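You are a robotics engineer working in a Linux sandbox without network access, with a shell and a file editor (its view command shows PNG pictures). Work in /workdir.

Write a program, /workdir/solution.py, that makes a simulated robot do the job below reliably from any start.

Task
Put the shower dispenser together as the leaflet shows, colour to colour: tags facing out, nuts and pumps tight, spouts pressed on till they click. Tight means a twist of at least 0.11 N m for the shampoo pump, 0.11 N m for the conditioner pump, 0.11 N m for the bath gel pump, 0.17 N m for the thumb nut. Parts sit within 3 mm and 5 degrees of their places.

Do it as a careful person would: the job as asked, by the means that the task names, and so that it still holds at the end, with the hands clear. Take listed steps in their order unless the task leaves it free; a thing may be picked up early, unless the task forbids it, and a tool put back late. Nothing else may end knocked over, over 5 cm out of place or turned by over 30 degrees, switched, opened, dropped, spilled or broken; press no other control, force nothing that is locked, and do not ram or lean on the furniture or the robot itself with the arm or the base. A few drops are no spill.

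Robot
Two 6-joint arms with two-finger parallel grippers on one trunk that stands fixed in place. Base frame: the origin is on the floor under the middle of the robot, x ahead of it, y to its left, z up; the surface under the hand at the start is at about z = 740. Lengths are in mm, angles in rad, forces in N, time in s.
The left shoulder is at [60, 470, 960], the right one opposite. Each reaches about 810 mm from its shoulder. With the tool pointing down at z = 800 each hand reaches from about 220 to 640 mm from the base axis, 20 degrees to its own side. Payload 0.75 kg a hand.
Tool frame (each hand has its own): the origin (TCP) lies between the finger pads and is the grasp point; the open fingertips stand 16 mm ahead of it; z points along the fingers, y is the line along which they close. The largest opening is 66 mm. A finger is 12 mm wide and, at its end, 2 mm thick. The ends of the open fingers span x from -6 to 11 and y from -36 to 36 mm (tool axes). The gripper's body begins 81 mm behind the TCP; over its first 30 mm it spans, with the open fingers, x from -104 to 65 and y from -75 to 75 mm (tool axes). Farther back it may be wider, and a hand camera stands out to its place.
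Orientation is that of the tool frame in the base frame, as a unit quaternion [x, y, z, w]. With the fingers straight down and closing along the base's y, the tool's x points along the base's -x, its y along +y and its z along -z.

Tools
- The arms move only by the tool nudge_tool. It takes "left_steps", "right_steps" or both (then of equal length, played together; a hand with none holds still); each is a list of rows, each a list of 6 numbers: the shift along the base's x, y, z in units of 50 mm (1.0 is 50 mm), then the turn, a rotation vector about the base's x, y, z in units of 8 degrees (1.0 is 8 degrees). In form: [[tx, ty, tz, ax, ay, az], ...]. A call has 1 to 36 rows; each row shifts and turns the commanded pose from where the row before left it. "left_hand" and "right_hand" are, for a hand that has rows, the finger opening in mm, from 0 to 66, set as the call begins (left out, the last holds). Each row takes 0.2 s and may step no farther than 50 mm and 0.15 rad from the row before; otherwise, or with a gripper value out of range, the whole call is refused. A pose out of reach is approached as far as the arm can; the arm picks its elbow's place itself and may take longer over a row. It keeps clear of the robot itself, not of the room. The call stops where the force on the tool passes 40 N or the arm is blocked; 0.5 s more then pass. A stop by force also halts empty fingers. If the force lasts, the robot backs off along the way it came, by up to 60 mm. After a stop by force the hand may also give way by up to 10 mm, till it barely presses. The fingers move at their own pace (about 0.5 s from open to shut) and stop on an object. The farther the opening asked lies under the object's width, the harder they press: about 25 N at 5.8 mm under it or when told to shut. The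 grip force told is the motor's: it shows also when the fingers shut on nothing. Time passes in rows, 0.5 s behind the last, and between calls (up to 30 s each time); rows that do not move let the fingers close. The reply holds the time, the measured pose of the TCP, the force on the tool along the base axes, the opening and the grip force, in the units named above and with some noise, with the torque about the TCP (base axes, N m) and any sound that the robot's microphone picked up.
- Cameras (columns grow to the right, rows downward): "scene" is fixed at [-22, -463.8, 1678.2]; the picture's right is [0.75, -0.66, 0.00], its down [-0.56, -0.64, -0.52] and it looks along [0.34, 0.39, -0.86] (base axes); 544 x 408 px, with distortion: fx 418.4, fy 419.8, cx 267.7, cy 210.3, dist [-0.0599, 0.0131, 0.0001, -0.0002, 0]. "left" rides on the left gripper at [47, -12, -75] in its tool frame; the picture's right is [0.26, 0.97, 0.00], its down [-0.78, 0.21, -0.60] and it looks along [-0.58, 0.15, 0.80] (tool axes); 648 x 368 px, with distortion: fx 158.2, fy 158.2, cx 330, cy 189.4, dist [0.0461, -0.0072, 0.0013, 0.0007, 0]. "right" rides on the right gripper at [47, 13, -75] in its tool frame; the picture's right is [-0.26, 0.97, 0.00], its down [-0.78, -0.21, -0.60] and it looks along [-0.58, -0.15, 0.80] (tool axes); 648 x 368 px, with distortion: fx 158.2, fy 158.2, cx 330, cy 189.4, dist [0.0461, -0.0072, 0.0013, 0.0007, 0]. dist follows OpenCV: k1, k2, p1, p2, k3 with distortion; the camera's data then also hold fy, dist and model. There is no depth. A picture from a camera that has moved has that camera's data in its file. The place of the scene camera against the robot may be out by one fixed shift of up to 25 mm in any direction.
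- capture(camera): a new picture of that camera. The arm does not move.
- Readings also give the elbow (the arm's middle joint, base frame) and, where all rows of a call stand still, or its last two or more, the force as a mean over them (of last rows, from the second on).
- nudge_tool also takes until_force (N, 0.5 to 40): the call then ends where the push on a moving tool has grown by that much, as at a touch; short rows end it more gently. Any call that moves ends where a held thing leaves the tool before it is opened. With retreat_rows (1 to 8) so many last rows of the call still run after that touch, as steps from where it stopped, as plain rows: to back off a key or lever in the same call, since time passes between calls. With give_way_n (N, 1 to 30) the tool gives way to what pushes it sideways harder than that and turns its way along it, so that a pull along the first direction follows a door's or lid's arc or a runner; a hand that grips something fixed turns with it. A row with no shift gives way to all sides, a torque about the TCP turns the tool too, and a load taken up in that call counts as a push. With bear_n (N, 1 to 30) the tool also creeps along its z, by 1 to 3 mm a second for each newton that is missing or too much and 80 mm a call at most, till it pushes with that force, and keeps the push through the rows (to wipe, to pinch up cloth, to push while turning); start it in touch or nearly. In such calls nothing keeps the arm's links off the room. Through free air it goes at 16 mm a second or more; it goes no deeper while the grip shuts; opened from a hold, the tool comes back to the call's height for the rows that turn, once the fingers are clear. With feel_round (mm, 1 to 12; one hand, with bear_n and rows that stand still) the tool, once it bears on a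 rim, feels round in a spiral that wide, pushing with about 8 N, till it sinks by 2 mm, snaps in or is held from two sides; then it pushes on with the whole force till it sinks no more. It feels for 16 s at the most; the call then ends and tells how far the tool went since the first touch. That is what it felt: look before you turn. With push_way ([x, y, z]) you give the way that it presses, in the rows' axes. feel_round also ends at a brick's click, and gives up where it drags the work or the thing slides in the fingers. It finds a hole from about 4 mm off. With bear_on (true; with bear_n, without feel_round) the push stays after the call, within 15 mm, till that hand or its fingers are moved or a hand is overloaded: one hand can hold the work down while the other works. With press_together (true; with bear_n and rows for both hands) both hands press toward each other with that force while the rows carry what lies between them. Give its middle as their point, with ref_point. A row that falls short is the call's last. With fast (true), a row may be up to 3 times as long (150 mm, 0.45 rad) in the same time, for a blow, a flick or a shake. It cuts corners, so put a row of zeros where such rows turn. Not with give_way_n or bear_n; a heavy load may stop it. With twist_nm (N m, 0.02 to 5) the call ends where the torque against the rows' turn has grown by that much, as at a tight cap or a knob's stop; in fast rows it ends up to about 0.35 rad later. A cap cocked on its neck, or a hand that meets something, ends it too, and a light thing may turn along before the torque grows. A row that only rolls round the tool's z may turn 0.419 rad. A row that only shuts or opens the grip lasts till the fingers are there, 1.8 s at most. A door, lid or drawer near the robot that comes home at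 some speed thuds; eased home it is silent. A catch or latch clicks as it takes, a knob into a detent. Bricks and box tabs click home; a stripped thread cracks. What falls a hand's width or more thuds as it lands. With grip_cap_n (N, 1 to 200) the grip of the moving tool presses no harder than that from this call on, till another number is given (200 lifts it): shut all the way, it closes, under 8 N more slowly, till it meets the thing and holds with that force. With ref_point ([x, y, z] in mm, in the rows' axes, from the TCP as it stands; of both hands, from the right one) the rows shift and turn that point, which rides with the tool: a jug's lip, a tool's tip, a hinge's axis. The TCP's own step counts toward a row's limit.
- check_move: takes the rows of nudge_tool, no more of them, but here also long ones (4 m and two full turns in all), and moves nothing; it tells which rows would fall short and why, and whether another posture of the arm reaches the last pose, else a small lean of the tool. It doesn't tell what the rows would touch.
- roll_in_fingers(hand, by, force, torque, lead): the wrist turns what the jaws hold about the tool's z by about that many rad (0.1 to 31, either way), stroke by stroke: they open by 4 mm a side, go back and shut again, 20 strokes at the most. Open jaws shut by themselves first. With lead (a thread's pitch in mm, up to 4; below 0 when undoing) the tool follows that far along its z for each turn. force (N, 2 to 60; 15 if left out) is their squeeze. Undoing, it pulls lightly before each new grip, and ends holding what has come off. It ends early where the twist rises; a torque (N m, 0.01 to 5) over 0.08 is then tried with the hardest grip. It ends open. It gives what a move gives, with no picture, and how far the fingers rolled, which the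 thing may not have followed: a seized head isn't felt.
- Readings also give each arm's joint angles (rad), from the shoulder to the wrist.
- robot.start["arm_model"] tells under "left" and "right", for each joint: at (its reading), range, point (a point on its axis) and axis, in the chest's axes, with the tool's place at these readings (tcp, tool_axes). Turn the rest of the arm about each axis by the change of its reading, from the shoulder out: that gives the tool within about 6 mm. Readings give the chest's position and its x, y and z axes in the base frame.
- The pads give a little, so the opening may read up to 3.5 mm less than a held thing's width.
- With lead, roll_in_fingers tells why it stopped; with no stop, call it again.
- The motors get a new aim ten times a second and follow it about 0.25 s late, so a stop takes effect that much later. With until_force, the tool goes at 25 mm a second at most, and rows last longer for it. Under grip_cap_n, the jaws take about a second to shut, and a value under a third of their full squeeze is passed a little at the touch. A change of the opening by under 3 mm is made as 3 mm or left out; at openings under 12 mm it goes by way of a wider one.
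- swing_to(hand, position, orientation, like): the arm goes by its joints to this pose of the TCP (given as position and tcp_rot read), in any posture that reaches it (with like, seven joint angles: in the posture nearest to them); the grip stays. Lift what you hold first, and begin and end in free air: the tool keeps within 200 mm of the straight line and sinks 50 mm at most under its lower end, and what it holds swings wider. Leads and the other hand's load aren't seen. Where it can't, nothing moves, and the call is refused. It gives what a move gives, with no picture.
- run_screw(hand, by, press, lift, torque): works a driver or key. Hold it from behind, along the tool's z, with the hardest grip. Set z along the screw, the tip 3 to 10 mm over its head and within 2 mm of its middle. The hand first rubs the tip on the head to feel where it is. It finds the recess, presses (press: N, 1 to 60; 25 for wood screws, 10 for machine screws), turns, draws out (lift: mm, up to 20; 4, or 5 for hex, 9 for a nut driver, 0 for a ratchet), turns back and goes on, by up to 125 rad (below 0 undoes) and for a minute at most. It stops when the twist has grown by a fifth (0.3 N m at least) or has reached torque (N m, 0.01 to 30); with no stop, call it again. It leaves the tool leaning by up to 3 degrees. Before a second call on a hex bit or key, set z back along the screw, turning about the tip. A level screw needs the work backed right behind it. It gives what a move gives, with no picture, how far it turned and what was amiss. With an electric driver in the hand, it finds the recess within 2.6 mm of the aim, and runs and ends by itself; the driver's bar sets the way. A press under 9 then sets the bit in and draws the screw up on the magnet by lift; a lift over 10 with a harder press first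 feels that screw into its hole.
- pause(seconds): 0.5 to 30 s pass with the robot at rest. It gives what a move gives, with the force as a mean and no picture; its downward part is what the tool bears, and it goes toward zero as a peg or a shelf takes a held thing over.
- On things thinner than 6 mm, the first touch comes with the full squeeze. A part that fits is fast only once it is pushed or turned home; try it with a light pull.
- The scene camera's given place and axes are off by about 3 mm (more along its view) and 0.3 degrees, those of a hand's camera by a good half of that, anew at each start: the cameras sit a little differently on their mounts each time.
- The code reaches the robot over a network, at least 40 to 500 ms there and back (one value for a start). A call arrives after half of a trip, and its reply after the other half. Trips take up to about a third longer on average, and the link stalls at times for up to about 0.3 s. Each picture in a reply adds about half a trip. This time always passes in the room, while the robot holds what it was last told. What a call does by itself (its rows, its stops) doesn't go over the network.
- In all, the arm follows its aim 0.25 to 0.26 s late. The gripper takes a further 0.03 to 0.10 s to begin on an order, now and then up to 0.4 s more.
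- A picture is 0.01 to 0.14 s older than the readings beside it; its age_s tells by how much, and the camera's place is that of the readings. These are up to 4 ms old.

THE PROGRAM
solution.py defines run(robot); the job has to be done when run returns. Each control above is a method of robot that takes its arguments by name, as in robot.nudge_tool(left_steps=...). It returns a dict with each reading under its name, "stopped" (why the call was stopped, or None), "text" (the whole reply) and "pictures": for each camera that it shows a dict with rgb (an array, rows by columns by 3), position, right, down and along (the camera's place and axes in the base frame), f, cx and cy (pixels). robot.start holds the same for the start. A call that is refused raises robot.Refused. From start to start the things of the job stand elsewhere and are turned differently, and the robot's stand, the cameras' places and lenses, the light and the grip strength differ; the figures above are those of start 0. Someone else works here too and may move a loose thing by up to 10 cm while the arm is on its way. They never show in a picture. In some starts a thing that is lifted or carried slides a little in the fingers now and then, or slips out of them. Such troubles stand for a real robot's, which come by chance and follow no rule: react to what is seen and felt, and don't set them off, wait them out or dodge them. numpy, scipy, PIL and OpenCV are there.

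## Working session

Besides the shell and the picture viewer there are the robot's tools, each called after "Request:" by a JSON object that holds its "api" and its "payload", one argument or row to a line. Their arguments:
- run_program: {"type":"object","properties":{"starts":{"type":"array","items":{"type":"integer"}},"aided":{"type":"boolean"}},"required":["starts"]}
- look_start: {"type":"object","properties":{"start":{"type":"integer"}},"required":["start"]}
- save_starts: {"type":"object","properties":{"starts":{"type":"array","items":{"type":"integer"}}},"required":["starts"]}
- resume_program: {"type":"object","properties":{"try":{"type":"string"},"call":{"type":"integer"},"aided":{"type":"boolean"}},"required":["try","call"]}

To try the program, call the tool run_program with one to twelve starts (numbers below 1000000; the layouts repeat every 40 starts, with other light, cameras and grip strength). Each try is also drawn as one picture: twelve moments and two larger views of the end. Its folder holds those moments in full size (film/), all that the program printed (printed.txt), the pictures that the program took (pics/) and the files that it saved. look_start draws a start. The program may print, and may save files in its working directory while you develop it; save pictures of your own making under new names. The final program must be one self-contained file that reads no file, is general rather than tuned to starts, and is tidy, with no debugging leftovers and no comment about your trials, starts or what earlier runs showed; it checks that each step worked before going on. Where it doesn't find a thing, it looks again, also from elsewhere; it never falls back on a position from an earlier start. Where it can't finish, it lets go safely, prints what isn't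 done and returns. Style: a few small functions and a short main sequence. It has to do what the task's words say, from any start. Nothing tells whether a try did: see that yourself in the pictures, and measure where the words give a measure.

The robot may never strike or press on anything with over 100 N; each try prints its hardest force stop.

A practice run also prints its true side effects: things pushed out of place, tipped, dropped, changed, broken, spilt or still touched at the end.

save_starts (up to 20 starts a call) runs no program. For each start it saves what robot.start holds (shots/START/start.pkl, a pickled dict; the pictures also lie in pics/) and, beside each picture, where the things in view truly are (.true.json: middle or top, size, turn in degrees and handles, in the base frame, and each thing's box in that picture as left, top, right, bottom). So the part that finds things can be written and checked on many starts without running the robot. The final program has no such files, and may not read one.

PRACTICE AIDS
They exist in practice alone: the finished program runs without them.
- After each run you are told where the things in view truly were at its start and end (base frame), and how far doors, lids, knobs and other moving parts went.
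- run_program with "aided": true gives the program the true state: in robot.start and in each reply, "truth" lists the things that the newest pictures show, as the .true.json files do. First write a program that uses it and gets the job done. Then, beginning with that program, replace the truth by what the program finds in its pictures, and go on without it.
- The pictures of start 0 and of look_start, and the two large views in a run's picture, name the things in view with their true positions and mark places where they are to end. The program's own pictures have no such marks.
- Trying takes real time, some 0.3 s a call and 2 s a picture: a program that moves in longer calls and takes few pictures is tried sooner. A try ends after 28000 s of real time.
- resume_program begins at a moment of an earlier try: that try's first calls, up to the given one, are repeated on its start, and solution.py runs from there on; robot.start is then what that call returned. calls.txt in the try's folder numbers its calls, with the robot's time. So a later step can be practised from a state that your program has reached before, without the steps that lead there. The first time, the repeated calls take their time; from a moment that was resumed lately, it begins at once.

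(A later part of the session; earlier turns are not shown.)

```bash
cd /workdir/src; python3 sm.py 056 2>&1 | cut -c1-260; cat nt.sh; cat ../runs/056_start205/printed.txt; tail -12 ../runs/056_start205/notes.txt | cut -c1-250
```

```text
#205/5 t1443 n763 stirs 17
     shampoo spout: [661 t1229 p115] the shampoo spout does not click
#206/6 t3220 n1629 stirs 5 7 missing H(-97,-12;-37)
     thumb nut: [386 t762 p82]  in row 11 (right hand): the held thing left the tool
     thumb nut: [550 t1098 p137] the thumb nut is not to be seen
     thumb nut: [699 t1390 p191] the thumb nut is not to be seen
     thumb nut: [847 t1684 p245] the thumb nut is not to be seen
     thumb nut: [998 t1976 p299] the thumb nut is not to be seen
     thumb nut: [1323 t2602 p432] the thumb nut is not to be seen
     thumb nut: [1466 t2888 p486] the thumb nut is not to be seen
     thumb nut: [1613 t3186 p540] the thumb nut is not to be seen
     >> Stopped: the thumb nut is not to be seen. Not done: thumb nut, shampoo pump, conditioner p
#207/7 t3482 n1330 stirs 24 cspout(-0,0,0;-3,0)
     bath gel pump: [572 t1232 p102] the bath gel pump does not go in
     bath gel pump: [657 t1528 p141] the bath gel pump is not to be seen
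     bath gel pump: [743 t1837 p180] the bath gel pump is not to be seen
     bath gel pump: [829 t2131 p219] the bath gel pump is not to be seen
     bath gel pump: [915 t2415 p258] the bath gel pump is not to be seen
     bath gel pump: [1001 t2696 p297] the bath gel pump is not to be seen
     shampoo spout: [1186 t3188 p351] the shampoo spout does not go in
     shampoo spout: [1228 t3284 p355] the shampoo spout does not click
#208/8 t1602 n715 stirs 12 H(-4,1;1)
     conditioner refill: [189 t397 p53]  in row 6 (left hand): the held thing left the tool
     shampoo refill: [228 t479 p63]  in row 6 (left hand): the held thing left the tool
#209/9 t1477 n780 stirs 14 cspout(1,0,0;3,0) H(-66,27;29)
     shampoo pump: [601 t1106 p106]  in row 6 (right hand): the held thing left the tool
     shampoo pump: [636 t1196 p111] the shampoo pump does not go in
#210/10 t1364 n730 stirs 15 cspout(-0,-1,0;3,0) H(4,0;-2)
     conditioner pump: [407 t731 p82] the fingers did not shut as they should
     shampoo spout: [625 t1158 p111] the right arm finds no clear way
#221/21 t1273 n697 stirs 10 H(-35,32;-12)
#223/23 t3604 n1872 stirs 11 6 missing Lnut(7,14,6;-0,90)
     shampoo tag: [190 t410 p52] the shampoo tag does not go in
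     thumb nut: [508 t991 p113] the thumb nut is not between the fingers
     thumb nut: [518 t1022 p115] the thumb nut is not between the fingers
     thumb nut: [731 t1454 p214] the thumb nut does not stay where it is seen
     thumb nut: [830 t1657 p260] the thumb nut does not stay where it is seen
     thumb nut: [1052 t2092 p364] the thumb nut does not stay where it is seen
     thumb nut: [1414 t2764 p501] the thumb nut is not to be seen
     thumb nut: [1696 t3268 p605] the thumb nut is not to be seen
     thumb nut: [1848 t3552 p659] the thumb nut is not to be seen
     >> Stopped: the thumb nut is not to be seen. Not done: thumb nut, shampoo pump, conditioner p
#224/24 t1943 n983 stirs 31 cspout(-1,-0,0;-3,0) H(38,7;-14)
     shampoo refill: [238 t412 p61] the shampoo refill does not go in
     shampoo refill: [259 t467 p62] the shampoo refill does not go in
     shampoo refill: [262 t476 p62]  in row 6 (left hand): the held thing left the tool
     shampoo refill: [288 t520 p67] the shampoo refill does not go in
     shampoo refill: [291 t524 p68] the holder is not where it was
     thumb nut: [429 t793 p85]  in row 22 (left hand): the held thing left the tool
     bath gel pump: [723 t1404 p120]  in row 8 (right hand): the held thing left the tool
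     bath gel spout: [883 t1737 p142]  in row 13 (right hand): the force on the tool passed its limit at 58 N (the readings are from after the stop)
     bath gel spout: [886 t1744 p142]  in row 5 (right hand): the force on the tool passed its limit at 46 N (the readings are from after the stop)
     bath gel spout: [889 t1751 p142]  in row 5 (right hand): the force on the tool passed its limit at 46 N (the readings are from after the stop)
     bath gel spout: [894 t1763 p143]  in row 2 (right hand): the force on the tool passed its limit at 42 N (the readings are from after the stop)
#225/25 t1564 n857 stirs 13 H(-125,-1;-9)
#226/26 t1938 n971 stirs 13 stag(0,-1,0;0,6) ctag(1,-1,0;0,6) btag(-0,-1,0;0,6) H(-85,16;1)
     conditioner spout: [848 t1672 p133] the right arm finds no clear way
#228/28 t1256 n704 stirs 11 srefill(0,-0,0;3,0)
#!/bin/bash
# nt.sh RUN START from to [exclude]: notes between two calls
awk -v a=$3 -v b=$4 '{n=substr($1,2)+0; if(n>=a&&n<=b) print}' /workdir/runs/0$1_start$2/notes.txt | grep -v -E "\] (${5:-settle|found})" | sed -E 's/ t[0-9]+ / /; s/(\.[0-9])[0-9]( |\])/\1\2/g; s/ +/ /g; s/\[ /[/g; s/ \]/]/g; s/; the commanded.*//' | cut -c1-150
[748 t1401 p129] yaw 0.09 TRUE [ 1.   0.6 -0. ] yaw -1 tilt 5
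[749 t1403 p129] press 9 [-0.44  0.17 -0.    0.07  0.11  0.16] [3.9, 7.5, 12.8] snap
[752 t1407 p129] placed TRUE [ 0.3 -0.4  0. ] yaw -1 tilt 0
[754 t1413 p130] learn 0.78 762 before [ 1.02  1.15  0.4   0.61 -0.01 -0.07] holder [390.47  54.42 -92.64] chi 4
[754 t1413 p130] spout angle -0.69 TRUE [ 0.3 -0.4  0. ] yaw -1 tilt 0
[754 t1413 p130] ===== holder real 1599
[757 t1422 p131] learn 0.68 618 before [-0.04 -0.08 -0.02  0.06 -0.11  0.03] holder [390.6   54.31 -92.68] chi 0
[757 t1422 p131] lean shampoo tag [  19.92 -101.28  172.03] [24. 27. 33. 36. 38. 40. 40. 40. 37. 35. 31. 25. 20. 13.  8.  4. -1.] TRUE [-0.5  0.6  0. ] yaw 0 tilt 0
[759 t1428 p132] learn 0.67 552 before [-0.38  0.21 -0.24 -0.03 -0.12  0.03] holder [390.57  54.04 -92.71] chi 1
[759 t1428 p132] lean conditioner tag [ 19.53 -99.53 176.06] [66. 69. 81. 91. 92. 91. 87. 82. 75. 67. 58. 47. 37. 30. 22. 13. 10.] TRUE [0.6 0.3 0. ] yaw 0 tilt 0
[761 t1434 p133] learn 0.67 539 before [ 0.05  0.23  0.12 -0.02  0.03  0.01] holder [390.48  54.15 -92.72] chi 0
[761 t1434 p133] lean bath gel tag [ 16.88 -98.54 176.49] [ 72.  78.  87. 106. 109. 109. 106. 100.  91.  80.  69.  57.  47.  37.  30.  22.  17.] TRUE [-0.3 -0.1  0. ] yaw 0 tilt 0
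```

```bash
cd /workdir/src; cat b_models.py
```

```text
from a_kin import *  # DEV

# ---------------------------------------------------------------- shapes of the parts


class Model:
    """A thing made of convex pieces, each given as (material, corner points)."""

    def __init__(self, pieces, step=2.0):
        self.pieces, self.corners = pieces, np.vstack([corners for _, corners in pieces])
        self.material = np.array([material for material, _ in pieces] + ["none"])
        planes, samples = [], []
        for k, (_, corners) in enumerate(pieces):
            hull = ConvexHull(corners)
            faces = hull.equations
            planes.append(np.unique(faces.round(4) + 0.0, axis=0))
            for (f, j), g in np.ndenumerate(hull.neighbors):
                if g > f and faces[f, :3] @ faces[g, :3] < 0.9995:
                    a, b = corners[np.delete(hull.simplices[f], j)]
                    n = max(1, round(norm(b - a) / step))
                    samples += [(k, *(a + (b - a) * (i + 0.5) / n), *unit(b - a), *faces[f], *faces[g]) for i in range(n)]
        self.first = np.cumsum([0] + [len(p) for p in planes[:-1]])
        self.planes = np.vstack(planes)
        piece, self.points, self.tangent, self.face1, self.face2 = np.split(np.array(samples), [1, 4, 7, 11], 1)
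        self.piece = piece[:, 0].astype(int)
        self.centre = (self.points.min(0) + self.points.max(0)) / 2
        self.radius = norm(self.points - self.centre, axis=1).max() + step

    def cast(self, eye, rays):
        """How far each ray goes before it meets the thing, and the piece that it meets (-1: none)."""
        slope = (rays @ self.planes[:, :3].T).astype(np.float32)
        slope[slope == 0] = 1e-9
        t = -(self.planes @ np.r_[eye, 1]).astype(np.float32) / slope
        enter = np.maximum.reduceat(np.where(slope < 0, t, 0), self.first, 1)
        leave = np.minimum.reduceat(np.where(slope > 0, t, np.inf), self.first, 1)
        enter[enter > leave] = np.inf
        depth = enter.min(1)
        return depth, np.where(np.isfinite(depth), enter.argmin(1), -1)

    def outline(self, eye, clear=0.012):
        """The samples where, seen from `eye`, a material ends; their outward directions; the material."""
        e = np.r_[eye, 1]
        i = np.flatnonzero((self.face1 @ e) * (self.face2 @ e) < 0)
        reach, rays = norm(self.points[i] - eye, axis=1), unit(self.points[i] - eye)
        out = unit(np.cross(self.tangent[i], rays))
        out *= np.sign(np.sum(out * (self.face1[i, :3] + self.face2[i, :3]), 1))[:, None]
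        (d0, inner), (d1, outer), (_, beyond) = (self.cast(eye, rays + out * s) for s in (-3e-4, 3e-4, clear))
        own, of = self.material[self.piece[i]], self.material
        ok = ((of[inner] == own) & ((inner == self.piece[i]) | (d0 > reach - 1)) & (of[outer] != own)
              & (of[beyond] == of[outer]) & (d1 > reach - 1.5) & (own != "unseen"))
        return i[ok], out[ok], own[ok]


def box(x0, x1, y0, y1, z0, z1):
    return np.array(list(product((x0, x1), (y0, y1), (z0, z1))), float)


def lathe(profile, x=0.0, y=0.0, sides=24):
    a = np.arange(sides) * 2 * np.pi / sides
    return np.vstack([np.c_[x + r * np.cos(a), y + r * np.sin(a), np.full(sides, z)] for r, z in profile])


def round_square(half, radius, z):
    return [((half - radius + radius * np.cos(a)) * sx, (half - radius + radius * np.sin(a)) * sy, z)
            for sx, sy, a in product((1, -1), (1, -1), np.linspace(0, np.pi / 2, 4))]


PITCH, POST, ROW, CLIP = 75.0, 128.0, 5.0, -46.3
BAY = {"green": -PITCH, "pink": 0.0, "yellow": PITCH}


def holder_shape():
    pieces = [("steel", box(-144.6, 144.6, -55, 54.6, 7.6, 7.9)), ("steel", box(-144.6, 144.6, 51.3, 54.6, 7.9, 84.8))]
    for x, s in product(BAY.values(), (-1, 1)):
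        pieces += [("black", box(x - 26.7, x + 26.7, ROW + s * 23.8, ROW + s * 26.7, 7.9, 27.7)),
                   ("black", box(x + s * 23.8, x + s * 26.7, ROW - 26.7, ROW + 26.7, 7.9, 27.7)),
                   ("black", box(x + s * 25.6, x + s * 28.9, CLIP - 5.9, CLIP + 5.9, 7.9, 22))]
        pieces += [("black", box(x + s * 20.1, x + s * 28.9, CLIP + t * 3, CLIP + t * 5.9, 7.9, 22)) for t in (-1, 1)]
    for x in (-POST, POST):
        pieces += [("bright", lathe([(6.6, 8), (6.6, 121.7)], x, ROW, 16)), ("unseen", lathe([(3, 121.7), (3, 138)], x, ROW, 8))]
    return pieces


def refill_shape(colour):
    body = round_square(21.6, 9.6, 0.5) + round_square(22.8, 9.6, 3) + round_square(22.8, 9.6, 104) + round_square(15.6, 12.6, 111.2)
    return [(colour, np.array(body)), (colour, lathe([(11.8, 111.2), (11.8, 137.2)]))]


def tag_shape(colour):
    return [(colour, np.r_[box(-25, 25, -2, 2, 1.8, 31.7), box(-23.2, 23.2, -2, 2, 0, 33.5)])]


def plate_shape():
    return ([("slate", box(-142, 142, -21.9, 21.9, 0, 6))]
            + [("bright", lathe([(13.9, 6), (13.9, 6.1)], x)) for x in BAY.values()]
            + [("black", lathe([(3.9, 6), (3.9, 6.1)], x, sides=12)) for x in (-POST, POST)])


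def nut_shape():
    return [("steel", lathe([(11.9, 10.2), (11.9, 11.5)])), ("black", lathe([(3.4, 11.6), (3.4, 11.7)], sides=12))]


def pump_shape(colour):
    """The origin is the middle of the collar's lower rim."""
    white = ([(6.7, 17.6), (6.7, 26)], [(3, 26), (3, 35.2)], [(5.2, 0), (5.2, -17.5), (2, -25.8)], [(2, -25.8), (2, -108)])
    return [(colour, lathe([(16.1, 0), (16.1, 16), (14.8, 17.6)]))] + [("white", lathe(p, sides=12)) for p in white]


def spout_shape(colour):
    root, bend, mouth = (apply(shift(0, -y, z) @ turn(0, tilt * DEG), lathe([(r, 0)], sides=8))
                         for r, y, z, tilt in ((3.3, 10, 15.8, 90), (2.8, 32.8, 15.8, 90), (2.5, 36.4, 12.2, 135)))
    return [(colour, lathe([(11.4, 0.3), (11.9, 19), (11.4, 20)])), (colour, np.r_[root, bend]), (colour, np.r_[bend, mouth])]


@lru_cache(None)
def fingers(opening):
    pieces = []
    for s in (-1, 1):
        wedge = np.r_[box(-2.2, 8.4, 0.3, 2.1, 15.2, 15.2), box(20.2, 20.2, 7.3, 29.2, -45, -45), box(-29.7, -29.7, 8.5, 26.9, -57.4, -57.4)]
        knuckle = lathe([(10, 7.3), (10, 26.9)], 16.4, -50, 12)[:, [0, 2, 1]]
        for corners in (wedge, knuckle, box(-18.9, 18.3, 7.3, 26.9, -81, -56)):
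            pieces.append(("black", (corners + [0, opening / 2, 0]) * [1, s, 1]))
    return Model(pieces, 1.0)


def spins(count):
    return [turn(2, 2 * np.pi * k / count) for k in range(count)]


PADS = shift(1.5, 0, 9)


def swung(in_hand, angle):
    return PADS @ turn(1, angle) @ inv(PADS) @ in_hand


def grips(point, width, yaws, leans, cost=0.0):
    """Ways to hold a part at a point: (cost, pose of the tool in the part's frame, width held)."""
    return [(cost, shift(*point) @ tool_down(yaw * DEG, lean * DEG) @ inv(PADS), width) for yaw, lean in product(yaws, range(-leans, leans + 1, 8))]


class Thing:
    """Something on the table.

    solids: upright blocks (x0, x1, y0, y1, z0, z1, r), grown sideways by r, that the hands keep off.
    grips, alike: how it can be held, and which turns leave it the same.
    askew: by how many degrees a hand may lean sideways while it lies low, since the shutting fingers will tilt it.
    rests: how it can lie on the table, the usual way first; rock: how far it may be tilted from that.
    place: where it belongs, in the holder's frame; thread, pitch: how far and how fast it screws down to there.
    ledges: the heights above its seat at which it can catch on its way in; feel: how far round to feel for the opening.
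    firm: a grip on less than this width will only do for moving it about the table; shallow: how far a grip may be raised.
    shy: what it costs to put it in with the camera below the hand, from where the holder is not seen.
    swing: by about what angle it may swing between the pads; proud: how far above its seat it counts as in.
    faint: the least share of its outline that shows when it sits right; tried: the holds chosen for it so far.
    """

    solids, grips, alike, rests, rock, step = (), (), spins(1), spins(1), 0.01, 1.2
    askew, firm, shy, ledges, feel, swing, proud, thread, pitch = (), 0, 2.5, (), 3.0, 0.12, 7.0, 0.0, 0.0
    faint, tried, shallow = 0.4, (), 6

    def __init__(self, name, place=None, *colour):
        self.name, self.place, self.model = name, place, Model(self.shape(*colour), self.step)
        self.pose, self.last_seen, self.seat, self.not_at = None, None, None, []
        self.turned, self.missed, self.done = 0.0, 0, False

    def lose(self):
        """Note that the thing is not where it was thought to be."""
        self.last_seen, self.pose, self.seat = self.pose, None, None
        self.not_at.append(self.last_seen)

    def whole_turn(self):
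        return 2 * np.pi * self.thread / self.pitch

    def turned_like(self, pose, other):
        """Of the poses that look the same as this one, that which is nearest to the other."""
        angle, step = yaw_of(inv(pose) @ other), 2 * np.pi / len(self.alike)
        return pose @ turn(2, angle if step < 1 else step * round(angle / step))

    def top(self, pose):
        return (self.model.corners @ pose[2, :3]).max() + pose[2, 3]

    def bottom(self, pose):
        return (self.model.corners @ pose[2, :3]).min(initial=0) + pose[2, 3]


class Holder(Thing):
    shape, step = staticmethod(holder_shape), 2.5
    solids = ([(-145, 145, -55, 55, 0, 8, 0), (-145, 145, 51, 55, 0, 86, 0)]
              + [(x, x, ROW, ROW, 0, z, r) for x in (-POST, POST) for z, r in ((122, 6.5), (138, 3))]
              + [(x + d - 4.5, x + d + 4.5, CLIP - 6, CLIP + 6, 0, 22, 0) for x in BAY.values() for d in (-24.5, 24.5)])
    grips = (sum((grips((x, ROW, 18), 4, (90, 270), 48) for x in (-100, -25, 25, 100)), [])
             + sum((grips((x, -20, 18), 4, (0, 180), 48) for x in BAY.values()), [])
             + sum((grips((x, ROW, z), 13, range(0, 360, 20), 56, z / 20) for x in (-POST, POST) for z in (35, 65)), [])
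             + sum((grips((x, 53, 60), 4, (0, 180), 48, 4) for x in (-120, 0, 120)), []))


class Dispenser:
    """The room that the holder takes up once the parts are on it."""

    solids = [*Holder.solids, (-142, 142, -19, 29, 0, 139, 0), (-POST + 36, POST - 36, -12, 22, 0, 178, 0)]


class Tag(Thing):
    shape = staticmethod(tag_shape)
    solids, ledges, feel, rock, shallow = [(-25, 25, -2.5, 2.5, 0, 34, 0)], [14.0], 2.2, 0.03, 9
    rests = [shift(z=5), shift()] + [shift(z=2) @ turn(0, side * DEG) for side in (-90, 90)]
    grips = (grips((0, 0, 26), 5, (0, 180), 64) + grips((0, 0, 27), 50, (90, 270), 96, 1)
             + [(cost, shift(x, 0, 16.75) @ turn(0, side * DEG) @ grip, width)
                for (cost, grip, width), x, side in product(grips((), 34, (0, 180), 48, 6), (0, -16, 16), (90, -90))])
    flips = [np.eye(4)] + [shift(z=16.75) @ turn(axis, np.pi) @ shift(z=-16.75) for axis in range(3)]

    def turned_like(self, pose, other):
        return min((pose @ flip for flip in self.flips), key=lambda pose: norm(gap(pose, other)[3:]))


class Refill(Thing):
    shape = staticmethod(refill_shape)
    solids, alike, ledges = [(-14, 14, -14, 14, 0, 110, 9), (0, 0, 0, 0, 0, 138, 12.5)], spins(4), [20.0]
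    firm, askew, rests = 46, (-24, -12, 12, 24), [shift(), shift(z=22.8) @ turn(1, 90 * DEG)]
    grips = (grips((0, 0, 95), 46, range(0, 360, 90), 88) + grips((0, 0, 127), 24, range(0, 360, 15), 56, 4)
             + sum((grips((0, 0, z), 46, range(0, 360, 90), 144, 3 + abs(z - 60) / 20) for z in (35, 60, 85)), []))


class Plate(Thing):
    shape = staticmethod(plate_shape)
    solids, alike, ledges, rests, faint = [(-142, 142, -22, 22, 0, 6, 0)], spins(2), [24.0], [shift(z=12), shift()], 0.25
    grips = grips((0, 0, 3), 44, (0, 180), 48) + sum((grips((x, 0, 4.5), 50, (90, 270), 32, 4) for x in (-PITCH / 2, PITCH / 2)), [])


class Nut(Thing):
    shape = staticmethod(nut_shape)
    solids, alike, ledges = [(0, 0, 0, 0, 0, 12, 12.5)], spins(18), [5.0]
    thread, pitch, twists, hold = 6.0, 1.0, (0.13, 0.23), (12, 24)
    grips = grips((0, 0, 8.5), 24, range(0, 360, 20), 48)
    askew, proud = (-12, 12), 1.3


class Pump(Thing):
    shape = staticmethod(pump_shape)
    solids = [(0, 0, 0, 0, z0, z1, r) for z0, z1, r in ((0, 17, 16.5), (-22, 26, 7), (-110, 36, 3))]
    alike, ledges, rests, rock = spins(24), [116.0, 9.0], [shift(z=16) @ turn(1, 85 * DEG)], 0.08
    thread, pitch, twists, hold = 6.0, 3.0, (0.11, 0.17), (11, 33)
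    firm, shy, feel, swing = 33, 25.0, 5.0, 0.2
    grips = (sum((grips((0, 0, 8.5), 33, {roll, -roll, 180 + roll, 180 - roll}, 136, roll / 14) for roll in (0, 10, 20, 28)), [])
             + sum((grips((0, 0, z), 4, (-30, -15, 0, 15, 30, 150, 165, 180, 195, 210), 136, 5 - z / 40) for z in (-35, -55, -75, -95)), []))


class Spout(Thing):
    shape = staticmethod(spout_shape)
    solids, ledges = [(0, 0, 0, 0, 0, 20, 12.5), (-3.5, 3.5, -38, 0, 10, 19, 0)], [9.0]
    rests = [shift()] + [shift(z=11.7) @ turn(1, way * DEG) @ turn(2, way * DEG / 6) for way in (90, -90)]
    grips = grips((0, 0, 11), 24, (90, 270), 88) + grips((0, 0, 11), 24, (50, 70, 110, 130, 230, 250, 290, 310), 56, 0.7)
    askew, proud, shy = (-22, -11, 11, 22), 3.5, 8.0


class Fixture(Thing):
    """Something that is only in the way."""

    material, step, alike = "white", 4.0, spins(2)

    def shape(self):
        return [(self.material, lathe([(r, block[4]), (r, block[5])]) if r else box(*block)) for *block, r in self.solids]


class PumpStand(Fixture):
    solids = [(-85, 85, -35, 35, 0, 4, 0), (-85, 85, -20, 20, 116, 120, 0), (-85, -81, -20, 20, 4, 116, 0), (81, 85, -20, 20, 4, 116, 0)]
    grips = (sum((grips((x, 0, 117), 40, (0, 180), 48, abs(x) / 50) for x in (-60, 0, 60)), [])
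             + sum((grips((x, y, 35), 4, (90, 270), 56, 3) for x in (-83, 83) for y in (-8, 8)), []))
    first_pose = None


class TagStand(Fixture):
    material, solids = "steel", [(-110, 110, -20, 20, 0, 5, 0), (-110, 110, -8, 8, 5, 14, 0)]


class PlateRest(Fixture):
    solids = [(x, x + 10, y0, y1, 0, z, 0) for x in (-45, 35) for y0, y1, z in ((-30, 30, 12), (-30, -24, 20), (24, 30, 20))]


class Roll(Fixture):
    solids, alike = [(0, 0, 0, 0, 0, 230, 56)], spins(24)


class Leaflet(Fixture):
    material, alike = "steel", spins(1)
    solids = [(-211, 211, z * 0.49 - 2, 195, 0, z + 20, 0) for z in range(0, 261, 19)]

    def shape(self):
        return [(self.material, apply(turn(0, -26 * DEG), box(-210, 210, 0, 2, 0, 297)))]


HOLDER = Model(holder_shape(), 2.5)  # DEV
```

```bash
cd /workdir/src; grep -h "\] lean" ../runs/056*/notes.txt | python3 -c "
import sys,re,numpy as np
for l in sys.stdin:
    m=re.findall(r'\[([^\]]*)\]',l); s=np.array(m[2].split(),float)
    k=s.argmax(); half=(s.max()+s.min())/2
    print(l.split('lean ')[1][:6],m[1],k-8,s.max(),l.split('TRUE')[1].strip())
"
```

```text
shampo   19.92 -101.28  172.03 -3 40.0 [-0.5  0.6  0. ] yaw 0 tilt 0
condit  19.53 -99.53 176.06 -4 92.0 [0.6 0.3 0. ] yaw 0 tilt 0
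bath g  16.88 -98.54 176.49 -4 109.0 [-0.3 -0.1  0. ] yaw 0 tilt 0
shampo  30.2  -92.21 178.39 -3 40.0 [-0.5  1.   0. ] yaw 0 tilt 0
condit  30.37 -92.08 172.97 -3 84.0 [1.  1.1 0. ] yaw 0 tilt 0
bath g  31.35 -94.34 174.99 -3 98.0 [0.3 1.2 0. ] yaw 0 tilt 0
shampo  -14.37 -102.38  178.3  -2 44.0 [0.2 0.6 0. ] yaw 0 tilt 0
condit  -11.89 -101.74  169.41 -3 110.0 [0.2 0.3 0. ] yaw -1 tilt 0
bath g  -14.88 -100.29  173.91 -2 128.0 [ 0.2 -0.   0. ] yaw 0 tilt 0
shampo   5.34 -99.6  174.72 -4 39.0 [-0.1  1.1  0. ] yaw 0 tilt 0
condit    4.62 -102.25  177.62 -5 79.0 [0.5 0.9 0. ] yaw -1 tilt 0
bath g    4.96 -102.11  177.35 -4 103.0 [0.  0.8 0. ] yaw 0 tilt 0
shampo -120.03   16.8   221.96 0 18.0 [1. 0. 0.] yaw 1 tilt 0
condit -122.51  -63.61  211.1  -1 41.0 [0.2 0.2 0. ] yaw 0 tilt 0
bath g  65.16 -66.12 174.77 -2 75.0 [-0.7  1.4  0. ] yaw 0 tilt 0
shampo  10.87 -94.29 171.78 -3 42.0 [-0.8  0.6  0. ] yaw 0 tilt 0
condit  13.02 -97.28 171.19 -4 86.0 [0.2 0.3 0. ] yaw 0 tilt 0
bath g  12.23 -97.25 173.5  -4 110.0 [0.2 1.  0. ] yaw 0 tilt 0
shampo  28.52 -97.68 176.83 -2 52.0 [ 0.6 -0.8  0. ] yaw 0 tilt 0
condit  27.42 -96.7  176.67 -3 105.0 [-0.2  0.4  0. ] yaw 0 tilt 0
bath g  25.74 -96.8  174.51 -3 132.0 [1. 1. 0.] yaw 0 tilt 0
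shampo   -6.38 -133.39  224.81 -8 0.0 [ 0.8 -0.   0. ] yaw 1 tilt 0
condit   -4.59 -129.82  217.57 -8 -0.0 [0.8 0.3 0. ] yaw 0 tilt 0
bath g   -5.68 -129.62  219.69 -8 -0.0 [-0.2  0.6  0. ] yaw 0 tilt 0
shampo   -9.07 -131.93  218.74 -8 0.0 [ 0.8 -0.   0. ] yaw 1 tilt 0
shampo  -10.54 -129.62  219.32 7 1.0 [ 0.8 -0.   0. ] yaw 1 tilt 0
bath g   -8.75 -128.94  219.28 -8 -0.0 [-0.2  0.6  0. ] yaw 0 tilt 0
bath g   -9.13 -131.22  219.38 -8 -0.0 [-0.2  0.6  0. ] yaw 0 tilt 0
shampo   13.44 -101.75  169.61 -3 40.0 [-0.9 -0.5  0. ] yaw 0 tilt 0
condit  13.07 -98.17 168.19 2 65.0 [-0.5 -1.2  0. ] yaw 0 tilt 6
bath g   9.89 -96.44 169.86 -2 94.0 [-0.3 -1.   0. ] yaw 0 tilt 0
condit  12.77 -97.64 176.17 -5 70.0 [-0.8 -0.3  0. ] yaw -1 tilt 0
shampo  27.77 -91.89 169.57 -3 37.0 [-0.8  0.9  0. ] yaw 0 tilt 0
condit  27.43 -92.46 174.06 -3 76.0 [-0.   1.7  0. ] yaw 0 tilt 0
bath g  27.45 -93.31 174.02 -2 102.0 [-0.1  1.5  0. ] yaw 1 tilt 0
shampo -59.69 -82.21 176.65 4 25.0 [ 0.4 -0.7  0. ] yaw 0 tilt 6
condit    1.76 -103.11  174.77 -3 84.0 [0.4 0.3 0. ] yaw 0 tilt 0
bath g -82.4  -90.64 231.39 5 73.0 [-0.4 -0.9  0. ] yaw 0 tilt 6
condit -89.54 -88.53 149.47 -4 69.0 [1.4 0.3 0. ] yaw 0 tilt 0
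condit -91.54 -89.43 149.38 4 71.0 [ 1.5 -0.7  0. ] yaw 0 tilt 6
shampo -21.21 -99.33 175.75 -2 44.0 [ 1.6 -0.5  0. ] yaw 0 tilt 0
condit -19.91 -98.07 170.78 -2 97.0 [1. 0. 0.] yaw 0 tilt 0
bath g -23.01 -98.4  172.17 -1 137.0 [ 1.2 -0.5  0. ] yaw 0 tilt 0
```

View /workdir/runs/056_start205/film.png

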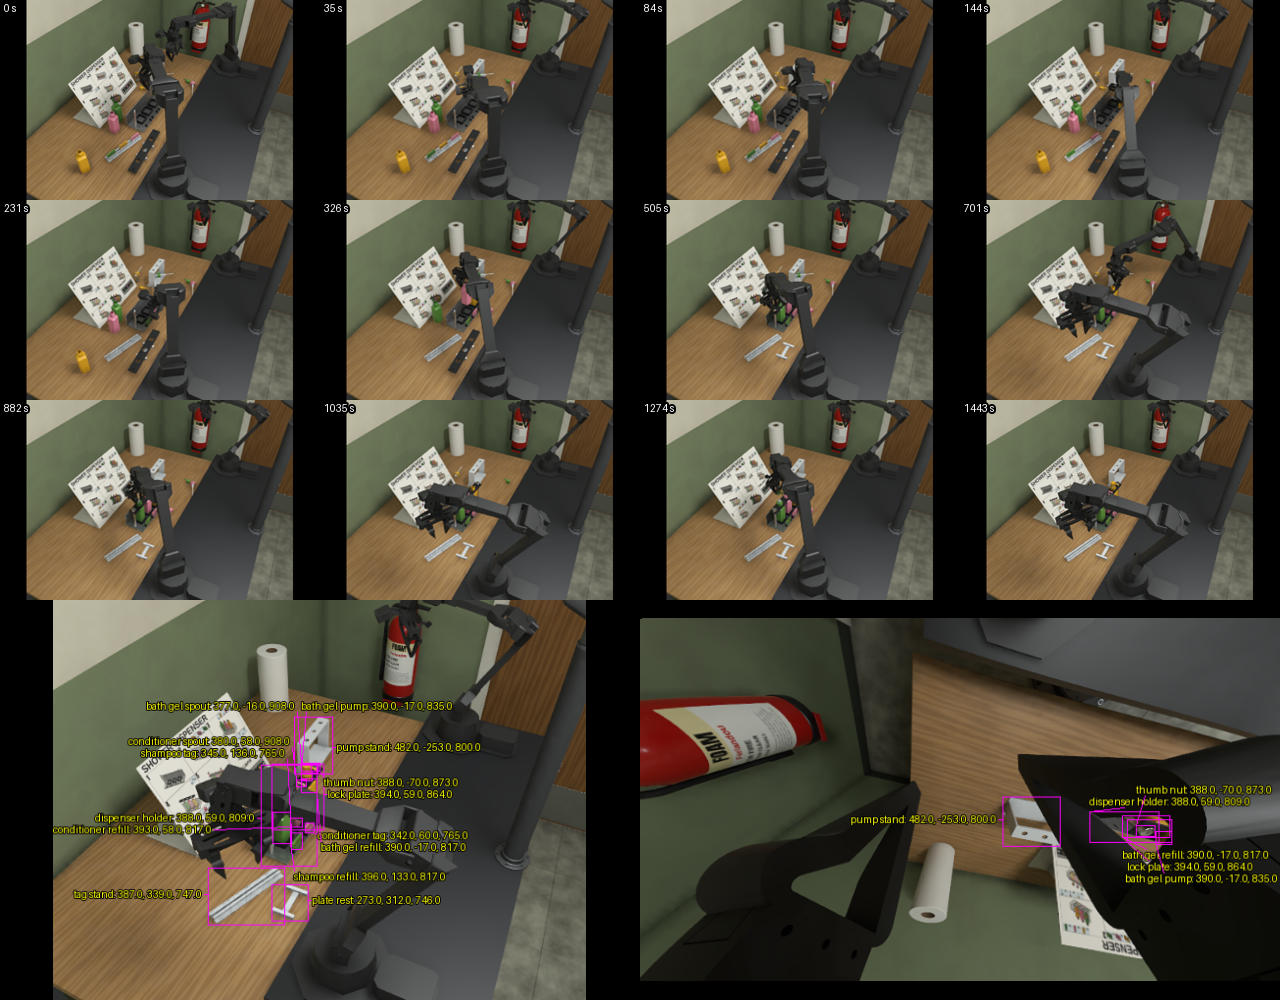

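```bash
cd /workdir/src; for r in 036 040 044 046 050 054 056; do python3 sm.py $r 2>/dev/null | grep -o -E "^#[0-9]+|.tag\([^)]*\)" | tr '\n' ' '; echo; done; ./nt.sh 56 223 440 540 | head -90
```

```text
#40 #42 stag(-4,5,2;-26,56) #46 #48 #84 #90 
#59 #61 #64 #67 #68 #72 #75 #76 #77 #79 

#110 #111 #112 #113 #114 btag(4,12,-4;0,47) #115 #116 #117 #118 #142 #147 #149 
#119 #120 #121 #122 #123 #124 #150 #151 #154 stag(-2,1,6;0,16) #158 btag(2,1,6;0,16) #182 #189 
#131 #132 #133 #134 #135 #136 #137 #138 ctag(-0,-1,0;0,6) #139 #140 #194 #198 
#205 #206 #207 #208 #209 #210 #221 #223 #224 #225 #226 stag(0,-1,0;0,6) ctag(1,-1,0;0,6) btag(-0,-1,0;0,6) #228 
[466 p108] edge 170.00
[466 p108] chose thumb nut right 3.8 24 [257.2 89.2 873.5] 32.0 0
[469 p109] locate thumb nut 0.7 59 [0.3 0.6 0.8 -0.0 0. 0.] TRUE [-1.3 1.6 -1.1] yaw 172 tilt 0
[476 p109] grasp 24 23.4 33.0 [0.1 -0.2 -0.9 0.0 -0.0 -0.2]
[478 p110] in hand thumb nut [0.7 -0.3 0.2 0. -0.0 -0.]
[480 p111] in hand thumb nut [-0.9 -0.3 0.2 -0. -0.1 -0.]
[480 p111] learn 0.6 267 before [-0.6 -0.3 0.4 -0.0 0.3 0.0] holder [250.1 -38.4 -91.] chi 1
[480 p111] hover TRUE [0.3 1. -1.] yaw 178 tilt 0
[484 p111] sink [-0.9 -0.1 10.2 -0.1 0.1 -0.3]
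[492 p111] sink [1.1 -0.9 0.7 -0.1 -0.4 -0.4]
[493 p112] in hand thumb nut [-0.0 0.0 0.0 0. -0.0 -0.]
[493 p112] passed 0.3 TRUE [0.9 0.2 -0.5] yaw 178 tilt 0
[495 p112] placed TRUE [14.9 2. -0.5] yaw 179 tilt 90
[495 p112] screw left 0.0 5.50
[498 p113] learn 0.5 134 before [-2.1 -0.0 0.8 -0.3 0.3 0.5] holder [250.4 -39.2 -91.1] chi 4
[505 p113] stroke 5.5 False 23.8 [1.1 0.6 -0.7 0.1 -0.1] [0.14, 0.05, 0.0] 
[508 p113] TROUBLE the thumb nut is not between the fingers
[512 p114] sight holder 0.6 577 [249.3 -39.3 740.9 -1.3 1.3 -91.1]
[512 p114] learn 0.6 578 before [-0.0 1.1 -0.8 1.7 0.0 0.0] holder [250.5 -39.3 -91.2] chi 9
[512 p114] screw left 0.0 5.50
[514 p115] learn 0.5 153 before [-0.3 0.1 1.2 -0.3 0.3 0.3] holder [250.4 -39.3 -91.3] chi 3
[518 p115] TROUBLE the thumb nut is not between the fingers
[522 p116] sight holder 0.6 558 [249.5 -39.0 740. -0.8 1.4 -90.9]
[522 p116] learn 0.6 550 before [0.3 0.7 0.0 1.1 -0.3 -0.4] holder [250.6 -39.5 -91.1] chi 4
[528 p119] chose thumb nut left 3.9 24 [258.2 88.2 873.5] 32.0 0
[530 p120] locate thumb nut 0.3 26 [-6.6 3.5 -0.0 -0. 0. 14.3] TRUE [1.2 5.7 6.2] yaw -101 tilt 90
```

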